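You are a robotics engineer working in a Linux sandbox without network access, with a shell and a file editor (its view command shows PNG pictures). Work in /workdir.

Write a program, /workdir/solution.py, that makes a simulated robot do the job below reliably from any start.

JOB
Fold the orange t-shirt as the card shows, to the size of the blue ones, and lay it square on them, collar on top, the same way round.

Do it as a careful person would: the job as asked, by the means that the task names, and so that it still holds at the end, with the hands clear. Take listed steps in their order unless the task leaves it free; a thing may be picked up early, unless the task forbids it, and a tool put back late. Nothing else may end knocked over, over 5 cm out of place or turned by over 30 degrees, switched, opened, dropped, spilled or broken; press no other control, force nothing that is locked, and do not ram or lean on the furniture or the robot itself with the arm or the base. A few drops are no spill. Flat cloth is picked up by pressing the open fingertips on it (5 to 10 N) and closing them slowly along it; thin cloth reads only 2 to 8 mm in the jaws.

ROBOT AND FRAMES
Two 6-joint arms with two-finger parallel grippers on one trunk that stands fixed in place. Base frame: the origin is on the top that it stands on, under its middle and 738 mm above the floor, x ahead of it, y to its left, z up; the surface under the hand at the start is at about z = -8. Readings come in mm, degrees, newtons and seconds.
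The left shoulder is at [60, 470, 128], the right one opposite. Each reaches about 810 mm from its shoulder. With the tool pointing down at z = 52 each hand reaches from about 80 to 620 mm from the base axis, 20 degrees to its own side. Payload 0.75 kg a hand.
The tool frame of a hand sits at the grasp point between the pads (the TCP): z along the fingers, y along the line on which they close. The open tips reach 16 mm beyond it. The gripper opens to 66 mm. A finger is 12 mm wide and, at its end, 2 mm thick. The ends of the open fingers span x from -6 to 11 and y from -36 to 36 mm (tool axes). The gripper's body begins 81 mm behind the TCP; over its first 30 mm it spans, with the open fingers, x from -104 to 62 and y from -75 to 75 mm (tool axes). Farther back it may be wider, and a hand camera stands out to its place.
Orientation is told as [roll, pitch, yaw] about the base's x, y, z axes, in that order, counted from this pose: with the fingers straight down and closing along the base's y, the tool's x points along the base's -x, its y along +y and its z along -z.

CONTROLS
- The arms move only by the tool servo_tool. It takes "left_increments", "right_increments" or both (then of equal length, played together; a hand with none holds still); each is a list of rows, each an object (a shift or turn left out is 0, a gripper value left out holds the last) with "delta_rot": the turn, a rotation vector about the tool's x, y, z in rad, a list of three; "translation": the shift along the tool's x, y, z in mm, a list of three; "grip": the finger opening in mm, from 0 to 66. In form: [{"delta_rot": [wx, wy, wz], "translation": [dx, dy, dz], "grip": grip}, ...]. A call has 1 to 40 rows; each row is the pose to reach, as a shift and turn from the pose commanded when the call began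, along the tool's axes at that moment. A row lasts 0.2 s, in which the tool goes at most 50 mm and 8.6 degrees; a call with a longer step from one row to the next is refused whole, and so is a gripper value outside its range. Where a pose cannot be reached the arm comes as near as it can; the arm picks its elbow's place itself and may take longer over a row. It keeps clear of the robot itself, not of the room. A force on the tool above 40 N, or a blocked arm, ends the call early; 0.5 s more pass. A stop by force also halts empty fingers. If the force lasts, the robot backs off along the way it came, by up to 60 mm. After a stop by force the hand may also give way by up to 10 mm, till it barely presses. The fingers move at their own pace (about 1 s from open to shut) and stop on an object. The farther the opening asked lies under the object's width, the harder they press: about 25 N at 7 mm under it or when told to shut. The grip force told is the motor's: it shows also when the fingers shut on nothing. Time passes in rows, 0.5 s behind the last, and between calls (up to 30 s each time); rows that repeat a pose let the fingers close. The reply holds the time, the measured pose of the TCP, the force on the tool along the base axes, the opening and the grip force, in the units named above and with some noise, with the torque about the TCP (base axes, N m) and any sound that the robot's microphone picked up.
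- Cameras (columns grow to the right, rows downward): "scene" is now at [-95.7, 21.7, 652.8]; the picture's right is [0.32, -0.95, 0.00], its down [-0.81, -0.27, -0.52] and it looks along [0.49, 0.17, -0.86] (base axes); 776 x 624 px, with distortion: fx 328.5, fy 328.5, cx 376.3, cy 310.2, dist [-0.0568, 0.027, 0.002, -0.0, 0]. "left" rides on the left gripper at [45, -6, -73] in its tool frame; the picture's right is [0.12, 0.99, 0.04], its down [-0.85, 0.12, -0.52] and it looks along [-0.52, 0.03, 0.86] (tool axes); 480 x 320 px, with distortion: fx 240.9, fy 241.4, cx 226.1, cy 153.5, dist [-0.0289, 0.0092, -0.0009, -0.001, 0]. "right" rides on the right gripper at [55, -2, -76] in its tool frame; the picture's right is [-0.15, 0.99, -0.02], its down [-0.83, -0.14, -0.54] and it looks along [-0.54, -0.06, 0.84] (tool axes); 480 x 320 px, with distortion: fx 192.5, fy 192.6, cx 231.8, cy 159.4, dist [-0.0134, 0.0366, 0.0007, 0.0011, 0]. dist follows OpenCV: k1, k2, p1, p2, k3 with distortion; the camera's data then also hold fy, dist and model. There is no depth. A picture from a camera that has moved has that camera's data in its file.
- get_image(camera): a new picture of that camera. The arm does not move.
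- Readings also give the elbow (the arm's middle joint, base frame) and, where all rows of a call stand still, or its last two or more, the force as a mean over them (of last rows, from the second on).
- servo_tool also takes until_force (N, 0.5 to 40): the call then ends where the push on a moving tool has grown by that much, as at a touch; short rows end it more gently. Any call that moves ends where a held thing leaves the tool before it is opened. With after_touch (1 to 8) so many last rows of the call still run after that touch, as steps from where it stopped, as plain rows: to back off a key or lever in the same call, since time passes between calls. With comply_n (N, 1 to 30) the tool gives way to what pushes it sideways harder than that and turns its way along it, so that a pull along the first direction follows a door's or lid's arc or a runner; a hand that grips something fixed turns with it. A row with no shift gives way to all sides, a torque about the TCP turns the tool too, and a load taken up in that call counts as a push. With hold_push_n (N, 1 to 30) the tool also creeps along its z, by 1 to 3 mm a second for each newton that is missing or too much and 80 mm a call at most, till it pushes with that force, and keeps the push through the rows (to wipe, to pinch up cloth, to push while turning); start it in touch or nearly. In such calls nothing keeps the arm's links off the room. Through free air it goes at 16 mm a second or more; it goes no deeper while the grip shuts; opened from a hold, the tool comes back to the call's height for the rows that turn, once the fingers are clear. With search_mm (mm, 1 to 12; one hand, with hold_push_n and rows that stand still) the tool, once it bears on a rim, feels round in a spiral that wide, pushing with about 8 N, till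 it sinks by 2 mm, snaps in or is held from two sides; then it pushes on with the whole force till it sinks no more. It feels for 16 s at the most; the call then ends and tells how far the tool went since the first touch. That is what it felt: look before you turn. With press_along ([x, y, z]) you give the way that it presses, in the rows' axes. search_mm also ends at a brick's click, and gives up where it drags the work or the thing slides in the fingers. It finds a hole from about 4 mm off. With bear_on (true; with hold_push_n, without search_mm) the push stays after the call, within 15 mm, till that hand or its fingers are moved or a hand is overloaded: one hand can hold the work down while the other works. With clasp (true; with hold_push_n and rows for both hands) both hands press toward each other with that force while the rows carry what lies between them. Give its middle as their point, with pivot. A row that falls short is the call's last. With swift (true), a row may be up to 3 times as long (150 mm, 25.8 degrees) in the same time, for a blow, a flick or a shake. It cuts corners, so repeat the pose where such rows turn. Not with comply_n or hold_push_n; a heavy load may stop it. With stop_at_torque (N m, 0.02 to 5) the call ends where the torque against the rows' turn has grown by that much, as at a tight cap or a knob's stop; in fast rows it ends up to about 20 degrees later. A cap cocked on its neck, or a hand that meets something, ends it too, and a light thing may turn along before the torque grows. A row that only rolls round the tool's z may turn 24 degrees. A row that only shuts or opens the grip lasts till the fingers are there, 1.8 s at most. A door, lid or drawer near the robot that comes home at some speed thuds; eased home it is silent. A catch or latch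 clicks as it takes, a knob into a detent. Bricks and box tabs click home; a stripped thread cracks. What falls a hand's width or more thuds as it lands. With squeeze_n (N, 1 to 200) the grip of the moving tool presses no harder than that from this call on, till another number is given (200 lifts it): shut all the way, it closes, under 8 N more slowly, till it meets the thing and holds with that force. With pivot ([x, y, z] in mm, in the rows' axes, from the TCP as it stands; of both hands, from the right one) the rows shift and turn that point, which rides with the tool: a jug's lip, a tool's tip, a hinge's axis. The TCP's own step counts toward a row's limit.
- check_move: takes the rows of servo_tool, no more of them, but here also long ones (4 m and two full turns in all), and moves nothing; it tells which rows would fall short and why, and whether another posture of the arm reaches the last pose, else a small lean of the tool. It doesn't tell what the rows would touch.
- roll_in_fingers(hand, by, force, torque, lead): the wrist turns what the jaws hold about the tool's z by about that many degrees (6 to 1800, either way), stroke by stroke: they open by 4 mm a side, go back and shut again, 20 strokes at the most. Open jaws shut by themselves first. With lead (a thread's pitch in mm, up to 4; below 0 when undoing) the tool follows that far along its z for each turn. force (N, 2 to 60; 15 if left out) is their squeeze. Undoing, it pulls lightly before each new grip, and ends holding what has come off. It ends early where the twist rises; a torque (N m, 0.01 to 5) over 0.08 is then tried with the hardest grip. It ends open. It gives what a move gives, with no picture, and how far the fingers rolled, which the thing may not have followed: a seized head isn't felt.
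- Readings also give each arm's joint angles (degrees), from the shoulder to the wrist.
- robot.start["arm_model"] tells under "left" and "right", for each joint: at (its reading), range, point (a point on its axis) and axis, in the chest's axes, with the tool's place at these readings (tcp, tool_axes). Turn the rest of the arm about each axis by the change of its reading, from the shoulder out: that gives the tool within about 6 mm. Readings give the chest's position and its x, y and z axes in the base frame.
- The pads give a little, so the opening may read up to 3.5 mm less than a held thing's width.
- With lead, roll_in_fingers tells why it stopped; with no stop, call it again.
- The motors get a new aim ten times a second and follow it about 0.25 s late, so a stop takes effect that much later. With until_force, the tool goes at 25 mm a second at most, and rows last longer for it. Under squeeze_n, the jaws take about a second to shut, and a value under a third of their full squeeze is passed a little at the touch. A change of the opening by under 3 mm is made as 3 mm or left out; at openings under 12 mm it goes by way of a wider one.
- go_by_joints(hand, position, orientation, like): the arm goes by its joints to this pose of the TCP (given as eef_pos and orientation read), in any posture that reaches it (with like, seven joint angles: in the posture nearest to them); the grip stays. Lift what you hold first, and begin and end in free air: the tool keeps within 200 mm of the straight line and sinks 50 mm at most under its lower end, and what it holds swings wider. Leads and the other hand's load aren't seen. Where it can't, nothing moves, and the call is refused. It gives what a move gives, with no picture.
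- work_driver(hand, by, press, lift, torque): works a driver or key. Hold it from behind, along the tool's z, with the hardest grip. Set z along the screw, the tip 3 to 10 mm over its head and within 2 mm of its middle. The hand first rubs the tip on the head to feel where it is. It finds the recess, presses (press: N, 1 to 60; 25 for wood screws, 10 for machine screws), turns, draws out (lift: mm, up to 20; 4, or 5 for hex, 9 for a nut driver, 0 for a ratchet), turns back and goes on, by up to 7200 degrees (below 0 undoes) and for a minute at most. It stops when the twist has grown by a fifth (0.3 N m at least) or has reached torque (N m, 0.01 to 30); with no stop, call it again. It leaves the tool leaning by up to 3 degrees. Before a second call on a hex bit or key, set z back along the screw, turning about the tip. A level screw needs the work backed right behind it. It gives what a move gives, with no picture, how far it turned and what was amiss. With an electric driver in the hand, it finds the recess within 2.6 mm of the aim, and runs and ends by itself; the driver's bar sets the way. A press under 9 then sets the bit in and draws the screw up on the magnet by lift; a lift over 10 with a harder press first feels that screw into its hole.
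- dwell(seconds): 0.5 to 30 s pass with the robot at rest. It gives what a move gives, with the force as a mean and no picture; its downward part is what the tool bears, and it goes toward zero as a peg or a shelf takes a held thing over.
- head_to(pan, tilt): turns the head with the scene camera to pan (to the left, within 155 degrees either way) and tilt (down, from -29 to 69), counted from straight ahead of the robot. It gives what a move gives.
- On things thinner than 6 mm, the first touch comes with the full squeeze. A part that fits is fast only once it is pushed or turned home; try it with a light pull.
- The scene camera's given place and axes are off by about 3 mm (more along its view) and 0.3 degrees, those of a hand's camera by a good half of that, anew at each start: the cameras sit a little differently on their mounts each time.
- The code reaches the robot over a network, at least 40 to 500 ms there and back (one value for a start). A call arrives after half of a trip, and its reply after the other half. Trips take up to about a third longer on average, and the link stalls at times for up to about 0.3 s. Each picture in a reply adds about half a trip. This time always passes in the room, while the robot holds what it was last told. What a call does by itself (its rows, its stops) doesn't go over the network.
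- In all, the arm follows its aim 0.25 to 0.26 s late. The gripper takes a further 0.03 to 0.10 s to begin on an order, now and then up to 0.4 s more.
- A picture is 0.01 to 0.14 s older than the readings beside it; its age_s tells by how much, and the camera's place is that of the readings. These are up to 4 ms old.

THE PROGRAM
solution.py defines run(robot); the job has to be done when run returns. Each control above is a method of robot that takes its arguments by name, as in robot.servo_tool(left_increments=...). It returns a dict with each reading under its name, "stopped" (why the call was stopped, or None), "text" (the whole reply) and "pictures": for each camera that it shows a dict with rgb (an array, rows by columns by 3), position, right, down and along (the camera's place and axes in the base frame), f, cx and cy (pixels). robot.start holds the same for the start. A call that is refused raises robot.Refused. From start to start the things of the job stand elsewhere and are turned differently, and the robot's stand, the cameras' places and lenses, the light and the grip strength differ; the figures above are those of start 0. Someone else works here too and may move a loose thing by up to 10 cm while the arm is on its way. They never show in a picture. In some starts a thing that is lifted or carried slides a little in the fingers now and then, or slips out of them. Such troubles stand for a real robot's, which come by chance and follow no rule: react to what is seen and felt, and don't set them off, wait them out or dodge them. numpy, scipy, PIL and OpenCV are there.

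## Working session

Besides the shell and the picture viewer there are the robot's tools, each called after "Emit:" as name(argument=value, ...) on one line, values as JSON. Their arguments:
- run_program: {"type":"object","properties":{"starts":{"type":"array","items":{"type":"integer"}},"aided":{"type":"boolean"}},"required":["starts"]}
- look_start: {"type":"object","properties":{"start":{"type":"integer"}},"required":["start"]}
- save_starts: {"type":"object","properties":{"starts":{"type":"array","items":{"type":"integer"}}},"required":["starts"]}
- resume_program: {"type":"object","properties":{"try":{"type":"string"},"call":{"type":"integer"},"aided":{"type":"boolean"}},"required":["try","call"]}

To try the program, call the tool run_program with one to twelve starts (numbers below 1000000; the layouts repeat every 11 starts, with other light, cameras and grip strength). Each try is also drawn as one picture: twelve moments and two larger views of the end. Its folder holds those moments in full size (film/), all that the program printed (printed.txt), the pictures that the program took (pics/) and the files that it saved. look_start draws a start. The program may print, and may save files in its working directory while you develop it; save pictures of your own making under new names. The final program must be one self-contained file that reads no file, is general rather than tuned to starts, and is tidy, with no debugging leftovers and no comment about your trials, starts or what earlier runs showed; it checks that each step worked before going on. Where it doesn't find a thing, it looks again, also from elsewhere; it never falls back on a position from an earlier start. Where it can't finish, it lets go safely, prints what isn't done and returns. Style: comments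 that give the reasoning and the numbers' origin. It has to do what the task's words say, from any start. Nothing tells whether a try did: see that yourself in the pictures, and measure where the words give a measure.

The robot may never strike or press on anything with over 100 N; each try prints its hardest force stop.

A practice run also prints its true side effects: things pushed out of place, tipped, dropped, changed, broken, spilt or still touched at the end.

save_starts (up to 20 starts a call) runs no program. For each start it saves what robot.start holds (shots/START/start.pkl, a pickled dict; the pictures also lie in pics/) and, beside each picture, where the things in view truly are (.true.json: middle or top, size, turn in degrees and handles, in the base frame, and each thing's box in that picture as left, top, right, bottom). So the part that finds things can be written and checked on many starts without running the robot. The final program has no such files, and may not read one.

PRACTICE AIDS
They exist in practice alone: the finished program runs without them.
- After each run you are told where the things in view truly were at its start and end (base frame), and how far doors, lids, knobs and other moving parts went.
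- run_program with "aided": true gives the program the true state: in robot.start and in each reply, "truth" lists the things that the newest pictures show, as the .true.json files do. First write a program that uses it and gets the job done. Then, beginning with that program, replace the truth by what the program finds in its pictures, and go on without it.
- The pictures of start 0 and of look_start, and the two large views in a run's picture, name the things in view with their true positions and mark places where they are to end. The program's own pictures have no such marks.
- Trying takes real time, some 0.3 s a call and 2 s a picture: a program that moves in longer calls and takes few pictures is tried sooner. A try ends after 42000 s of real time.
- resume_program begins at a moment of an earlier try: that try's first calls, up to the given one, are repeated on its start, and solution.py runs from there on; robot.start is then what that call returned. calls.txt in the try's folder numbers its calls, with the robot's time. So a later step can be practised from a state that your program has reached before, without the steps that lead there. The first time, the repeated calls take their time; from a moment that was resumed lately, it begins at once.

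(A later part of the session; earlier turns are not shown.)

View /workdir/pics/a.png

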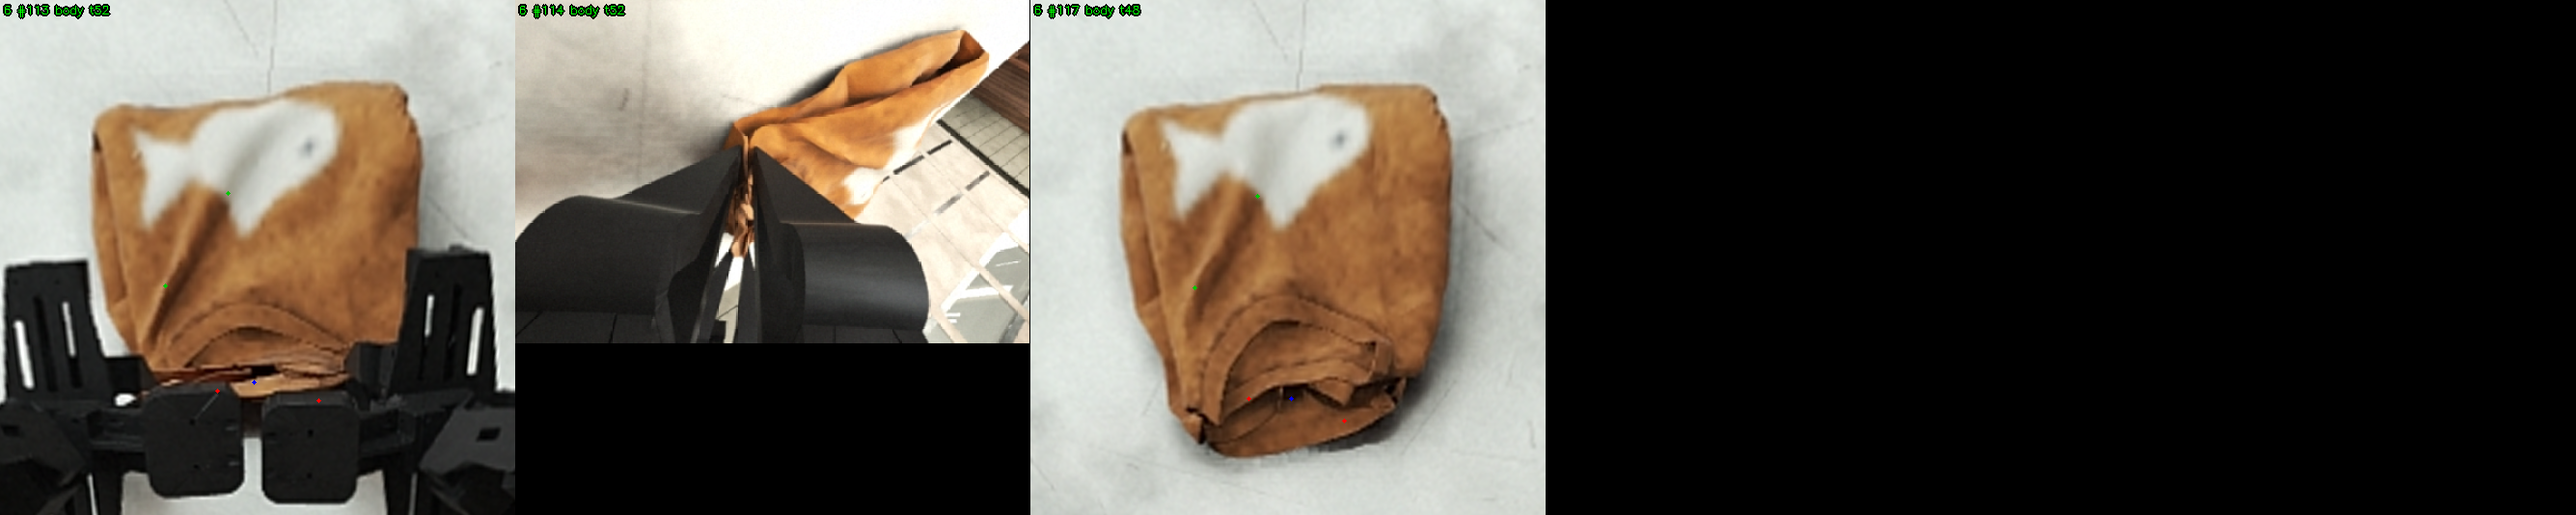

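```bash
cd /workdir && wc -l src/*.py dev/*.py && cat src/10_geometry.py src/20_arms.py
```

```text
    60 src/10_geometry.py
   233 src/20_arms.py
   206 src/30_vision.py
   188 src/40_handling.py
   178 src/50_spreading.py
    98 src/60_folding.py
     7 dev/b1.py
     8 dev/b2.py
    15 dev/b3.py
    14 dev/cam.py
   239 dev/exp2.py
   113 dev/exp3.py
    24 dev/exp4.py
    28 dev/exp5.py
     3 dev/ids.py
    11 dev/lib.py
    58 dev/lib0.py
   196 dev/lib1.py
     9 dev/looks.py
   133 dev/mock.py
    24 dev/mocktest.py
    19 dev/res.py
    11 dev/runmock.py
    10 dev/seq.py
    23 dev/sh2.py
    32 dev/sheet.py
    50 dev/trace.py
    24 dev/util.py
  2014 total
import itertools
from collections import namedtuple

import cv2
import numpy as np
from scipy import ndimage
from scipy.spatial.transform import Rotation

# ---------------------------------------------------------------------------
# Geometry.  Lengths are in mm and angles in degrees, in the base frame.
# ---------------------------------------------------------------------------


def unit(v):
    v = np.asarray(v, float)
    return v / max(np.linalg.norm(v), 1e-9)


def dist(a, b):
    return np.linalg.norm(np.asarray(a, float) - b, axis=-1)


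def heading(v):
    return np.degrees(np.arctan2(v[1], v[0]))


def toward(angle):
    return np.array([np.cos(np.radians(angle)), np.sin(np.radians(angle))])


def left_of(v):
    return np.array([-v[1], v[0]], float)


def wrap(angle, period=360):
    return (angle + period / 2) % period - period / 2


def at(xy, z):
    return np.array([xy[0], xy[1], z], float)


class Frame:
    """Level axes of a shirt: u runs along its middle toward the collar, v to the left of that."""

    def __init__(self, origin, along):
        self.origin, self.along = np.asarray(origin, float), unit(along)
        self.across = left_of(self.along)

    def place(self, u, v):
        return self.origin + u * self.along + v * self.across

    def local(self, points):
        return (points - self.origin) @ self.along, (points - self.origin) @ self.across


class Trouble(Exception):
    """A step did not work; the caller lets go, looks again and goes on from what it sees."""


# ---------------------------------------------------------------------------
# The arms.  A hand's aim is [x, y, z, yaw, lean x, lean y, opening]: the point
# between the fingertips, the turn about the vertical, and the way and angle in
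# which the fingers point off the vertical.
# ---------------------------------------------------------------------------

HANDS = ("left", "right")
SIDE = {"left": 1, "right": -1}
OTHER = {"left": "right", "right": "left"}
SHOULDER = {hand: np.array([60.0, 470.0 * SIDE[hand], 128.0]) for hand in HANDS}
UPPER_ARM, FOREARM, WRIST = 305.9, 300.0, 200.0    # distances of the joint points in arm_model
TIP = 16.0                                         # the fingertips reach this far beyond the TCP
DOWN = np.diag([-1.0, 1.0, -1.0])                  # the tool's axes at orientation [0, 0, 0]
MARGIN = 20.0                                      # the robot itself keeps about 15 mm between its parts
MAST_RADIUS = 30.0                                 # the trunk, as the scene camera shows it
# Balls (x, y, z in tool axes from the TCP, radius) that cover fingers, rail, cameras and wrist.
HAND_BALLS = np.array([[0, -25, -10, 14], [0, 25, -10, 14], [0, -35, -55, 20], [0, 35, -55, 20],
                       [0, -52, -105, 30], [0, 0, -105, 32], [0, 52, -105, 30], [50, 0, -78, 20],
                       [-45, 0, -115, 30], [-78, 0, -110, 32], [0, 0, -150, 40], [0, 0, -200, 40]], float)


def tool_turn(aim):
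    return Rotation.from_rotvec([aim[5], -aim[4], 0.0], degrees=True) * Rotation.from_euler("z", aim[3], degrees=True)


def aim_of(tip, turn, yaw, opening):
    """The aim with this turn of the tool; of its equal yaws, the one nearest to the given one."""
    fingers = turn.apply([0.0, 0.0, -1.0])
    lean = unit(fingers[:2]) * np.degrees(np.arccos(np.clip(-fingers[2], -1, 1)))
    upright = Rotation.from_rotvec([-lean[1], lean[0], 0.0], degrees=True) * turn
    return np.array([*tip, yaw + wrap(heading(upright.apply([1.0, 0.0, 0.0])) - yaw), *lean, opening])


def pitched(aim, lean):
    """The aim turned as a whole about a level line through the fingertips."""
    return aim_of(aim[:3], Rotation.from_rotvec([lean[1], -lean[0], 0.0], degrees=True) * tool_turn(aim), aim[3], aim[6])


def tool_axes(aim):
    return tool_turn(aim).as_matrix() @ DOWN


def tool_pose(aim):
    axes = tool_axes(aim)
    return aim[:3] - TIP * axes[:, 2], axes


def outward(hand, point):
    """The level direction in which the arm points when its hand is at this point."""
    return unit(np.asarray(point, float)[:2] - SHOULDER[hand][:2])


def elbow(hand, aim):
    """Where the elbow is for this aim, or None if a joint would come within about 5 degrees of its end."""
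    axes = tool_axes(aim)
    wrist = aim[:3] - (WRIST + TIP) * axes[:, 2] - SHOULDER[hand]
    out, span = np.hypot(wrist[0], wrist[1]), np.linalg.norm(wrist)
    # A nearly straight elbow shows its friction as a force of 25 N, so it is kept for when leaning does not suffice.
    if not (out > 70 and 130 < span < min(560 + 1.3 * np.hypot(aim[4], aim[5]), UPPER_ARM + FOREARM - 11)):
        return None
    slope = np.arctan2(out, wrist[2]) - np.arccos((UPPER_ARM**2 + span**2 - FOREARM**2) / (2 * UPPER_ARM * span))
    joint = UPPER_ARM * at(np.sin(slope) * wrist[:2] / out, np.cos(slope))
    forearm = (wrist - joint) / FOREARM
    hinge = unit(np.cross(forearm, axes[:, 2]))
    bend, roll = np.degrees(np.arccos(np.clip([forearm @ axes[:, 2], hinge[:2] @ left_of(wrist[:2] / out)], -1, 1)))
    twist = heading([hinge @ axes[:, 1], np.cross(axes[:, 1], hinge) @ axes[:, 2]])
    twist += 360 * round((aim[3] - heading(wrist) - twist) / 360)    # the yaw counts whole turns too
    # A nearly straight wrist is avoided too: the forearm would have to spin there.
    if np.degrees(slope) < 78 and 14 < bend < 121 and roll < 80 and abs(twist) < 168:
        return SHOULDER[hand] + joint
    return None


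def within_reach(hand, aim):
    """The aim with the least extra lean that the arm needs to get there, or None."""
    out = outward(hand, aim)
    for extra in sorted(range(-60, 100, 2), key=abs):
        leant = aim.copy()
        leant[4:6] += extra * out
        if elbow(hand, leant) is not None:
            return leant
    return None


def balls(hand, aim):
    """Balls in the base frame that cover this hand and its forearm."""
    tcp, axes = tool_pose(aim)
    centres = tcp + HAND_BALLS[:, :3] @ axes.T
    forearm = np.linspace(centres[-1], elbow(hand, aim), 7)[1:]
    return np.vstack([np.column_stack([centres, HAND_BALLS[:, 3]]), np.column_stack([forearm, np.full(6, 35.0)])])


def gap(a, b):
    return (dist(a[:, None, :3], b[None, :, :3]) - a[:, None, 3] - b[None, :, 3]).min()


def mast_gap(a):
    return (np.hypot(a[:, 0], a[:, 1]) - a[:, 3]).min() - MAST_RADIUS


def give(hand, point):
    """mm by which the soft arm yields to 1 N from below; it grows with the square of the lever."""
    return dist(point[:2], SHOULDER[hand][:2]) ** 2 / 3.5e5


class Arms:
    """Moves both hands through absolute aims and keeps track of the commanded poses."""

    def __init__(self, robot):
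        self.robot = robot
        self.reply = robot.start
        self.aim = {hand: self.measured(hand) for hand in HANDS}
        self.unsure = set(HANDS)    # hands whose commanded pose is known only as well as it is measured

    def opening(self, hand):
        return self.reply[hand + "_opening"]

    def measured(self, hand):
        turn = Rotation.from_euler("xyz", self.reply[hand + "_orientation"], degrees=True)
        tip = np.array(self.reply[hand + "_eef_pos"]) + turn.apply([0.0, 0.0, -TIP])
        return aim_of(tip, turn, heading(outward(hand, tip)), np.clip(self.opening(hand), 0, 66))

    def jump(self, hand, aim):
        """Goes to an aim by the joints, which also makes the commanded pose exactly known."""
        tcp, axes = tool_pose(aim)
        angles = Rotation.from_matrix(axes @ DOWN).as_euler("xyz", degrees=True)
        self.reply = self.robot.go_by_joints(hand=hand, position=tcp.tolist(), orientation=angles.tolist())
        self.aim[hand][:6] = (self.measured(hand) if self.reply["stopped"] else aim)[:6]
        if not self.reply["stopped"]:
            self.unsure.discard(hand)

    def go(self, *legs, **options):
        """Plays legs one after the other.  A leg maps hands to aims and may give "step"
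        (mm a row at most) and "rows" (so many at least); an empty leg waits for one row."""
        hands = [hand for hand in HANDS if any(hand in leg for leg in legs)]
        rows = [{hand: self.aim[hand] for hand in hands}]
        for leg in legs:
            rows += self._rows(rows[-1], leg, 3 if options.get("swift") else 1)
        g = min(gap(*(balls(hand, within_reach(hand, row.get(hand, self.aim[hand]))) for hand in HANDS)) for row in rows[::2])  #DEV
        m = min(mast_gap(balls(hand, row[hand])) for row in rows[1:] for hand in row) if len(rows) > 1 and hands else 99  #DEV
        if g < 10 or m < 8: log('GAP', g, m)  #DEV
        for first in range(1, len(rows), 40):
            self._play(rows[first:first + 40], options)

    def can_follow(self, hand, aims):
        """Whether one hand can go on through these aims without a joint reaching its end or meeting the trunk."""
        rows = [{hand: self.aim[hand]}]
        try:
            for aim in aims:
                rows += self._rows(rows[-1], {hand: aim, "step": 25}, 1)
        except Trouble:
            return False
        return min(mast_gap(balls(hand, row[hand])) for row in rows[1:]) > MARGIN

    @staticmethod
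    def _rows(start, leg, haste):
        def reach(hand, aim):
            leant = within_reach(hand, np.array(aim, float))
            if leant is None:
                raise Trouble(f"the {hand} hand cannot reach {np.round(aim[:3])}")
            return leant

        def stride(a, b):
            # A row may shift by 50 mm and turn by 8.6 degrees.
            (p, r), (q, s) = tool_pose(a), tool_pose(b)
            turn = np.degrees(Rotation.from_matrix(r.T @ s).magnitude())
            return max(dist(p, q) / leg.get("step", 48 * haste), turn / (8.3 * haste))

        end = {hand: reach(hand, leg.get(hand, aim)) for hand, aim in start.items()}
        count = max(leg.get("rows", 1), *(int(np.ceil(stride(start[hand], end[hand]))) for hand in start))
        for count in (count + more for more in (0, 1, 2, 4, 7, 12, 20)):
            rows = [{hand: reach(hand, aim + (end[hand] - aim) * k / count) for hand, aim in start.items()}
                    for k in range(1, count + 1)]
            if all(stride(a[hand], b[hand]) <= 1 for a, b in zip([start] + rows, rows) for hand in start):
                return rows
        raise Trouble("there is no smooth way for the hands")

    def _play(self, rows, options):
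        increments = {}
        for hand in rows[0]:
            origin, axes = tool_pose(self.aim[hand])
            increments[hand + "_increments"] = [
                {"translation": (axes.T @ (tool_pose(row[hand])[0] - origin)).tolist(),
                 "delta_rot": Rotation.from_matrix(axes.T @ tool_axes(row[hand])).as_rotvec().tolist(),
                 "grip": float(np.clip(row[hand][6], 0, 66))} for row in rows]
        self.reply = self.robot.servo_tool(**increments, **options)
        for hand, aim in rows[-1].items():
            self.aim[hand] = aim.copy()
        if self.reply["stopped"] or "out of reach" in self.reply["text"]:
            # After a stop the robot takes the measured pose as the commanded one.
            for hand in rows[0]:
                self.aim[hand][:6] = self.measured(hand)[:6]
                self.unsure.add(hand)
            raise Trouble(self.reply["stopped"] or "an arm fell short of its aim")


def changed(aim, to=None, by=(0, 0, 0), z=None, yaw=None, lean=None, grip=None):
    """A copy of an aim with some of its parts replaced."""
    aim = np.array(aim, float)
    if to is not None:
        aim[:len(to)] = to
    for where, value in ((2, z), (3, yaw), (slice(4, 6), lean), (6, grip)):
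        if value is not None:
            aim[where] = value
    aim[:3] += by
    return aim


def postures(hand, point, closing, slack):
    """Ways to stand both fingertips level at a point, closing along a direction give or take
    slack degrees, as (cost, aim, balls), the best first.  Only a lean about the closing line
    keeps the tips level; beyond 32 degrees the hand's camera or motor comes too near the table."""
    arm, found = heading(outward(hand, point)), []
    for off, flip in itertools.product(np.arange(-slack, slack + 1, 15), (90, -90)):
        yaw = arm + wrap(heading(closing) + off + flip - arm)
        for lean in range(-32, 33, 8):
            aim = np.array([*point, yaw, *(lean * toward(yaw)), 0.0])
            if abs(yaw - arm) < 125 and all(elbow(hand, changed(aim, by=[0, 0, dz])) is not None for dz in (-10, 15)):
                body = balls(hand, aim)
                if mast_gap(body) > MARGIN:
                    found.append((abs(off) + 0.6 * abs(lean) + 0.1 * abs(yaw - arm), aim, body))
    return sorted(found, key=lambda way: way[0])


def best_postures(ways):
    """Of each hand's postures, the cheapest pair in which the hands clear each other,
    as (cost, {hand: aim}); (inf, None) if there is none."""
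    for left, right in sorted(itertools.product(*ways), key=lambda pair: pair[0][0] + pair[1][0])[:4000]:
        if gap(left[2], right[2]) > MARGIN:
            return left[0] + right[0], {"left": left[1], "right": right[1]}
    return np.inf, None
```

```bash
cd /workdir && cat src/30_vision.py
```

```text
# ---------------------------------------------------------------------------
# Seeing.  Pictures are redrawn as maps of a level plane, 1 mm a pixel, with x
# upward and y to the left.
# ---------------------------------------------------------------------------

MAP_X, MAP_Y = 660, 620        # the far and the left border of a map
MAP_SHAPE = (720, 1240)
HEM = 295.0                    # the width of the shirt's body as the scene camera shows it spread


def project(picture, points):
    """The pixels at which a camera sees points of the base frame."""
    rays = np.asarray(points, float) - picture["position"]
    depth = np.maximum(rays @ picture["along"], 1.0)
    x, y = rays @ picture["right"] / depth, rays @ picture["down"] / depth
    k1, k2, p1, p2, k3 = picture["dist"]
    r2 = x * x + y * y
    radial = 1 + r2 * (k1 + r2 * (k2 + r2 * k3))
    return np.stack([picture["cx"] + picture["f"] * (x * radial + 2 * p1 * x * y + p2 * (r2 + 2 * x * x)),
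                     picture["cy"] + picture["fy"] * (y * radial + 2 * p2 * x * y + p1 * (r2 + 2 * y * y))], -1)


def plane_view(picture, corner, shape, z):
    """What a picture shows of the plane at height z, from its far left corner on; black outside the picture."""
    rows, columns = np.indices(shape)
    pixels = project(picture, np.stack([corner[0] - rows, corner[1] - columns, np.full(shape, z)], -1))
    pixels = pixels.astype(np.float32)
    rgb = cv2.remap(picture["rgb"].astype(np.float32), pixels[..., 0], pixels[..., 1], cv2.INTER_LINEAR)
    return cv2.GaussianBlur(rgb, (0, 0), 1)


def table_colour(rgb, share):
    """The colour of the brightest share of a view: the white table's, in this camera and light."""
    sample = rgb[::5, ::5].reshape(-1, 3).astype(np.float32)
    light = sample.sum(1)
    return np.maximum(np.median(sample[light >= np.quantile(light, 1 - share)], 0), 1)


def level_map(picture, z):
    """The scene camera's map of the plane at height z, with the colours scaled so that the table is (1, 1, 1)."""
    rgb = plane_view(picture, (MAP_X, MAP_Y), MAP_SHAPE, z)
    return rgb / table_colour(rgb[MAP_X - 520:MAP_X - 60, MAP_Y - 360:MAP_Y + 360], 0.4)


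def places(mask):
    """Base-frame x and y of a mask's pixels."""
    return np.column_stack([MAP_X - rows, MAP_Y - columns]).astype(float)


def value_at(image, points):
    points = np.asarray(points, float)
    rows = np.clip(np.round(MAP_X - points[..., 0]).astype(int), 0, MAP_SHAPE[0] - 1)
    columns = np.clip(np.round(MAP_Y - points[..., 1]).astype(int), 0, MAP_SHAPE[1] - 1)
    return image[rows, columns]


def disc(radius):
    return cv2.getStructuringElement(cv2.MORPH_ELLIPSE, (2 * radius + 1, 2 * radius + 1))


def largest(mask):
    """The largest patch of a mask, with its holes filled."""
    mask = cv2.morphologyEx(mask.astype(np.uint8), cv2.MORPH_OPEN, disc(2))
    count, labels, stats, _ = cv2.connectedComponentsWithStats(mask)
    if count < 2:
        return np.zeros(mask.shape, bool)
    return ndimage.binary_fill_holes(labels == 1 + stats[1:, cv2.CC_STAT_AREA].argmax())


def is_orange(colours):
    # The cloth's blue is about a quarter of its red; the table's, also in the cloth's warm shadow, over 3/4.
    red, green, blue = np.moveaxis(colours, -1, 0)
    return (blue < 0.58 * red) & (green < 0.84 * red) & (red > 0.13)


def is_blue(colours):
    red, green, blue = np.moveaxis(colours, -1, 0)
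    return (red < 0.75 * blue) & (green < 0.92 * blue) & (blue > 0.24)


class Shirt:
    """What one picture shows of the orange shirt, taken to lie at height z."""

    def __init__(self, picture, z):
        self.picture, self.z = picture, z
        self.colours = level_map(picture, z)
        self.orange = is_orange(self.colours)
        self.mask = largest(self.orange)
        self.points = places(self.mask)
        self.area = len(self.points)
        self.distance = cv2.distanceTransform((~self.mask).astype(np.uint8), cv2.DIST_L2, 5)

    def pointing(self, tip):
        """The direction in which the cloth ends at this point of its border."""
        return unit(tip - self.points[dist(self.points, tip) < 45].mean(0))

    def farthest(self, direction, near=None, radius=50):
        """The cloth's outermost point in a direction, if wanted among those that are near a place."""
        away = np.zeros(self.area) if near is None else dist(self.points, near)
        points = self.points[away < away.min() + radius]
        reach = points @ unit(direction)
        return points[reach > reach.max() - 2].mean(0)

    def print_area(self):
        """How much of the front's white print, about 5000 mm2 in all, is in view."""
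        return np.count_nonzero(largest(self.mask & ~self.orange & (self.colours.min(2) > 0.6)))

    def notch(self, a, b):
        """How far the cloth falls back from the line between two of its points."""
        return value_at(self.distance, np.linspace(a, b, 60)).max()

    def hem(self):
        """The hem's corners, the left one first as seen from outside, or None.
        The hem is the only straight edge of its length that ends in two corners."""
        hull = cv2.convexHull(self.points.astype(np.float32))[:, 0]
        found = []
        for angle in range(0, 360, 6):
            left, right = (hull[np.argmax(hull @ toward(angle + turn))] for turn in (-27, 27))
            misfit = abs(dist(left, right) - HEM) / 15
            if misfit < 4:
                frame = Frame(left, left_of(right - left))
                bulge = -frame.local(hull)[0].min()
                # Next to a corner the cloth does not spread much beyond it.
                u, v = frame.local(self.points[::7])
                flare = max(v[u < 60].max(), -v[u < 60].min() - dist(left, right))
                misfit += bulge / 15 + self.notch(left, right) / 7 + max(flare - 30, 0) / 10
                found.append((misfit + max(250 - u.max(), 0) / 20, angle, left, right))
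        return min(found)[2:] if found and min(found)[0] < 5 else None


def hand_camera_shift(picture, shirt, point, z):
    """By how much a hand's own camera sees the cloth round a point shifted against the scene camera's map;
    None if the two disagree.  The hand's camera shares the errors of its arm's readings, so they drop out."""
    half, search = 45, 24
    view = plane_view(picture, point + half, (2 * half + 1,) * 2, z) / table_colour(picture["rgb"], 0.1)
    cloth = is_orange(view)
    table = ~cloth & (view.mean(2) > 0.4)    # the black fingers count as neither
    weights = (cloth.astype(np.float32) - table) * np.exp(-((np.indices(cloth.shape) - half) ** 2).sum(0) / 1200)
    steps = np.moveaxis(half + search - np.indices((2 * (half + search) + 1,) * 2), 0, -1)
    mapped = 2 * value_at(shirt.orange, point + steps).astype(np.float32) - 1
    agreement = cv2.matchTemplate(mapped, weights.astype(np.float32), cv2.TM_CCORR) / max(abs(weights).sum(), 1)
    shifts = np.moveaxis(np.indices(agreement.shape) - search, 0, -1)
    # Along a straight edge all shifts fit alike; the smallest is taken.
    best = np.unravel_index(np.argmax(agreement - (shifts**2).sum(2) / 6000), agreement.shape)
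    return shifts[best].astype(float) if agreement[best] > 0.7 else None


def border(stations, values, low, high):
    """The greatest value in each 4 mm wide strip of stations between low and high."""
    count = max(1, int((high - low) // 4))
    inside = (stations >= low) & (stations < low + 4 * count - 1e-6)
    tops = np.full(count, values.min())
    np.maximum.at(tops, ((stations[inside] - low) // 4).astype(int), values[inside])
    return tops


class Oblong(Frame):
    """The rectangle that a folded shirt's edges follow; the origin is the middle of the edge opposite the collar."""

    def __init__(self, points, along):
        super().__init__(points.mean(0), along)
        for _ in range(3):
            u, v = self.local(points)
            left, right = (border(u, side * v, 0.65 * u.min(), 0.65 * u.max()) for side in (1, -1))
            bottom, top = (np.median(border(v, side * u, 0.7 * v.min(), 0.7 * v.max())) for side in (-1, 1))
            slope = np.polyfit(4 * np.arange(len(left)), (left - right) / 2, 1)[0]
            self.width, self.length = np.median(left + right), top + bottom
            super().__init__(self.place((top - bottom) / 2, np.median(left - right) / 2),
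                             self.along + slope * self.across)
        self.points, self.middle = points, self.origin
        self.origin = self.place(-self.length / 2, 0)


def find_pile(picture, table):
    """The top blue shirt, or None.  Its rounded edges are widest about 26 mm above the table."""
    colours = level_map(picture, table + 26)
    mask = largest(is_blue(colours))
    points = places(mask)
    if len(points) < 20000:
        return None
    box = cv2.boxPoints(cv2.minAreaRect(points.astype(np.float32)))
    along = unit(max(box[1] - box[0], box[2] - box[1], key=np.linalg.norm))
    # The collar is the only narrow dark band on it.
    shade = cv2.morphologyEx(cv2.GaussianBlur(colours.sum(2), (0, 0), 2), cv2.MORPH_BLACKHAT, disc(14))
    shade[ndimage.distance_transform_edt(mask) < 14] = 0
    collar = places(shade >= np.sort(shade[mask])[-1000]).mean(0)
    return Oblong(points, along * np.sign((collar - points.mean(0)) @ along))


class Spread(Frame):
    """The shirt lying open, hem toward the robot; the origin is the middle of the hem."""

    def __init__(self, shirt):
        body = Oblong(shirt.points[shirt.points[:, 0] < shirt.points[:, 0].min() + 240], [1, 0])
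        u, v = body.local(shirt.points)
        # The collar's two points, about 104 mm apart, stand out from the line of the shoulders.
        top = np.maximum(border(v, u, -120, 120), 0.7 * u.max())
        peaks = ndimage.gaussian_filter1d(top, 1, mode="nearest") - ndimage.gaussian_filter1d(top, 4, mode="nearest")
        neck = 21 + np.argmax(peaks[8:26] + peaks[34:52])
        super().__init__(body.origin, body.place(top[neck], 4 * neck - 118) - body.origin)
        self.width, self.length = body.width, top[neck]
        u, v = self.local(shirt.points)
        self.sleeves = {side: (side * v).max() for side in (1, -1)}    # how far they reach from the middle
```

```bash
cd /workdir && cat src/40_handling.py
```

```text
# ---------------------------------------------------------------------------
# Handling cloth: the moves that all steps of the job are made of.
# ---------------------------------------------------------------------------

TRAVEL_Z = 115.0    # fingertips at this height pass over the heap and the pile

# Where the fingertips meet on the cloth and how they get there.  In a scoop the inner finger pins
# the cloth down at that point, and the outer one comes along the table in the direction of closing.
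Grip = namedtuple("Grip", "point closing opening scoop")


def corner_grip(shirt, tip, depth=14, opening=44):
    """The fingers straddle a corner and pleat up all its layers.  The less cloth
    stands out beyond the grip, the less can stay folded over when it is laid down."""
    out = shirt.pointing(tip)
    return Grip(tip - depth * out, left_of(out), opening, False)


def edge_grip(edge, inward, depth):
    """The fingers take an edge by its two faces, which leaves no pleat in it."""
    return Grip(edge + depth * inward, inward, min(depth + 16, 66), True)


def parked(hand):
    """An aim beside the work, out of the scene camera's way."""
    return np.array([300.0, 440.0 * SIDE[hand], 230.0, 0.0, 0.0, 0.0, 50.0])


def clear_of_mast(hand, aim):
    """The aim, leant so far that the hand's body stays off the trunk."""
    for extra in range(0, 45, 2):
        leant = within_reach(hand, changed(aim, lean=aim[4:6] - extra * unit(aim[:2])))
        if leant is not None and mast_gap(balls(hand, leant)) > MARGIN:
            return leant
    raise Trouble(f"the {hand} hand cannot get to {np.round(aim[:3])}")


def apart(aims):
    """The aims, with two hands leant away from each other as far as their bodies need."""
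    if len(aims) == 1:
        return aims
    for extra in range(0, 60, 4):
        leant = {hand: clear_of_mast(hand, changed(aim, lean=aim[4:6] + extra * unit(aims[OTHER[hand]][:2] - aim[:2])))
                 for hand, aim in aims.items()}
        if gap(*(balls(hand, aim) for hand, aim in leant.items())) > MARGIN:
            return leant
    raise Trouble("the hands would be in each other's way")


class Handling:
    pinch_options = {}  #DEV
    def __init__(self, robot):
        self.robot = robot
        self.arms = Arms(robot)
        self.table = 0.0    # height of the table
        self.floor = {}     # the same, as each arm reads it

    def picture(self, camera="scene"):
        return self.robot.get_image(camera=camera)["pictures"][camera]

    def look(self, height=4):
        """The shirt as it lies now, its border taken to be this far above the table."""
        return Shirt(self.picture(), self.table + height)

    def park(self, hands=HANDS):
        arms = self.arms
        rise = {hand: changed(arms.aim[hand], z=TRAVEL_Z) for hand in hands if arms.aim[hand][2] < TRAVEL_Z - 30}
        smooth = [hand for hand in hands if arms.can_follow(hand, [rise.get(hand, arms.aim[hand]), parked(hand)])]
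        if rise or smooth:
            arms.go(rise, {hand: parked(hand) for hand in smooth})
        for hand in hands:
            if hand in arms.unsure or hand not in smooth:
                arms.jump(hand, parked(hand))

    def hover(self, aims, above=32):
        """Brings the hands over their aims.  Returns the aims, shifted against what the soft joints miss."""
        arms = self.arms
        arms.go(apart({hand: clear_of_mast(hand, changed(aim, z=max(TRAVEL_Z, aim[2] + 70))) for hand, aim in aims.items()}),
                {hand: changed(aim, by=[0, 0, above]) for hand, aim in aims.items()})
        misses = {hand: aim[:2] - arms.measured(hand)[:2] for hand, aim in aims.items()}
        if max(np.linalg.norm(miss) for miss in misses.values()) > 25:
            arms.unsure.update(aims)
            raise Trouble("a hand did not get to its place")
        return {hand: changed(aim, by=at(0.7 * misses[hand], 0)) for hand, aim in aims.items()}

    def correction(self, hand, shirt, point):
        """From a point of the scene camera's map to where a hovering hand's own camera sees it."""
        shift = hand_camera_shift(self.picture(hand), shirt, point, shirt.z - self.table + self.floor[hand])
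        self.robot.note(shift, point)  #DEV
        if shift is None:
            raise Trouble("the shirt is not where it was seen")
        return shift

    def stances(self, grips, slack):
        """The cost and the aims for these grips; a hand without one stays where it is."""
        return best_postures([postures(hand, at(grips[hand].point, self.floor[hand]), grips[hand].closing, slack)
                              if hand in grips else [(0, None, balls(hand, within_reach(hand, self.arms.aim[hand])))]
                              for hand in HANDS])

    def pinch(self, shirt, grips, slack=45, lift=30, aims=None):
        """Pinches up cloth from the table with one hand or both.  Returns the hand cameras' corrections."""
        for g in grips.values(): self.robot.mark(g.point - g.closing * g.opening * (1 if g.scoop else .5), g.point + g.closing * g.opening * (0 if g.scoop else .5))  #DEV
        aims = aims or self.stances(grips, slack)[1]
        if aims is None:
            raise Trouble("the cloth is out of reach there")
        sweeps, starts = {}, {}
        for hand, grip in grips.items():
            line = left_of(toward(aims[hand][3]))
            inward = grip.scoop * line * np.sign(line @ grip.closing)
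            # Tilted by 5 degrees, the outer finger is on the table when the inner one is on the cloth.
            sweeps[hand] = inward * grip.opening / 2
            starts[hand] = changed(aims[hand], by=at(-sweeps[hand], 0), lean=aims[hand][4:6] + 5 * inward, grip=grip.opening)
        starts = self.hover(starts, shirt.z - self.table + 30)
        shifts = {hand: self.correction(hand, shirt, grip.point - sweeps[hand]) for hand, grip in grips.items()}

        def closing(share, height):
            """The aims with the fingers so far shut; at height 0 they press with 5 N."""
            return {hand: clear_of_mast(hand, changed(aim, by=at(shifts[hand] + share * sweeps[hand], height - 5 * give(hand, aim)
                                                                + (1 - share) * aim[6] / 2 * max(abs(tool_axes(aim)[2, 1]) - 0.087, 0)),
                                                      grip=(1 - share) * aim[6])) for hand, aim in starts.items()}

        self.arms.go({**closing(0, 1.5), "rows": 3}, closing(0.2, 0), closing(0.5, -1), closing(0.8, -1), closing(1, 0),
                     closing(1, 1.5), closing(1, 3), {**closing(1, lift), "rows": 2}, **self.pinch_options)
        self.check_hold(grips)
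        return shifts

    def check_hold(self, hands):
        for hand in hands:
            if self.arms.opening(hand) < 1.0:    # cloth reads 2 mm or more, empty jaws 0
                raise Trouble(f"the {hand} hand holds nothing")

    def let_go(self, hands, away=None, opening=30):
        """Opens, draws the fingers off the cloth and parks."""
        aims = {hand: self.arms.aim[hand] for hand in hands}
        away = away or {hand: np.zeros(2) for hand in hands}
        self.arms.go(*[{hand: changed(aim, by=at(share * away[hand], rise), grip=opening) for hand, aim in aims.items()}
                       for share, rise in ((0, 1.5), (0.2, 3), (0.6, 6), (1, 30), (1, 78))])
        self.park(hands)

    def carried(self, hand, point, turn=0.0, lean=0.0):
        """The aim that takes a holding hand to a point, as upright as it can be, turned as far as its wrist allows."""
        arm = heading(outward(hand, point))
        yaw = arm + np.clip(self.arms.aim[hand][3] + turn - arm, -160, 160)
        return clear_of_mast(hand, changed(self.arms.aim[hand], to=point, yaw=yaw, lean=lean))

    def tilted(self, hand, point, lean, turn=0.0, ground=0.0):
        """Like carried, with as much of a lean as keeps the hand's body above the ground."""
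        for share in np.linspace(1, 0, 11):
            aim = self.carried(hand, point, turn, share * lean)
            body = balls(hand, aim)[4:]
            if (body[:, 2] - body[:, 3]).min() > self.floor[hand] + ground + 18:
                break
        return aim

    def span(self):
        """From the right hand's aim to the left one's."""
        return self.arms.aim["left"][:2] - self.arms.aim["right"][:2]

    def pair(self, middle, z, width, angle=90.0):
        """Aims for both hands, the left one lying from the right one in the direction angle."""
        turn = wrap(angle - heading(self.span()))
        return apart({hand: self.carried(hand, at(middle + SIDE[hand] * width / 2 * toward(angle), self.floor[hand] + z),
                                         turn) for hand in HANDS})

    def lift_pair(self, middle, z, angle=90.0):
        """Lifts what both hands hold, then swings them round each other at a constant distance."""
        start = (self.arms.aim["left"][:3] + self.arms.aim["right"][:3]) / 2
        width, first = dist(self.arms.aim["left"][:3], self.arms.aim["right"][:3]), heading(self.span())
        self.arms.go(*[self.pair(start[:2] + share * (middle - start[:2]), start[2] + rise * (z - start[2]),
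                                 width, first + share * wrap(angle - first))
                       for share, rise in ((0.15, 0.4), (0.55, 0.8), (1, 1))])
        self.check_hold(HANDS)

    def stretch(self, limit):
        """Draws the hands apart till the cloth holds the soft arms back.  Returns their distance then."""
        arms, lags = self.arms, []
        while True:
            width = np.linalg.norm(self.span())
            reached = dist(arms.measured("left")[:2], arms.measured("right")[:2])
            lags.append(width - reached)
            # Friction alone leaves the hands up to about 14 mm short.
            if lags[-1] > max(min(lags), 12) + 9 or width >= limit - 1:
                log('stretch', width, reached)  #DEV
                return reached
            step = at(unit(self.span()) * min(20, (limit - width) / 2), 0)
            arms.go({hand: changed(arms.aim[hand], by=SIDE[hand] * step) for hand in HANDS})
```

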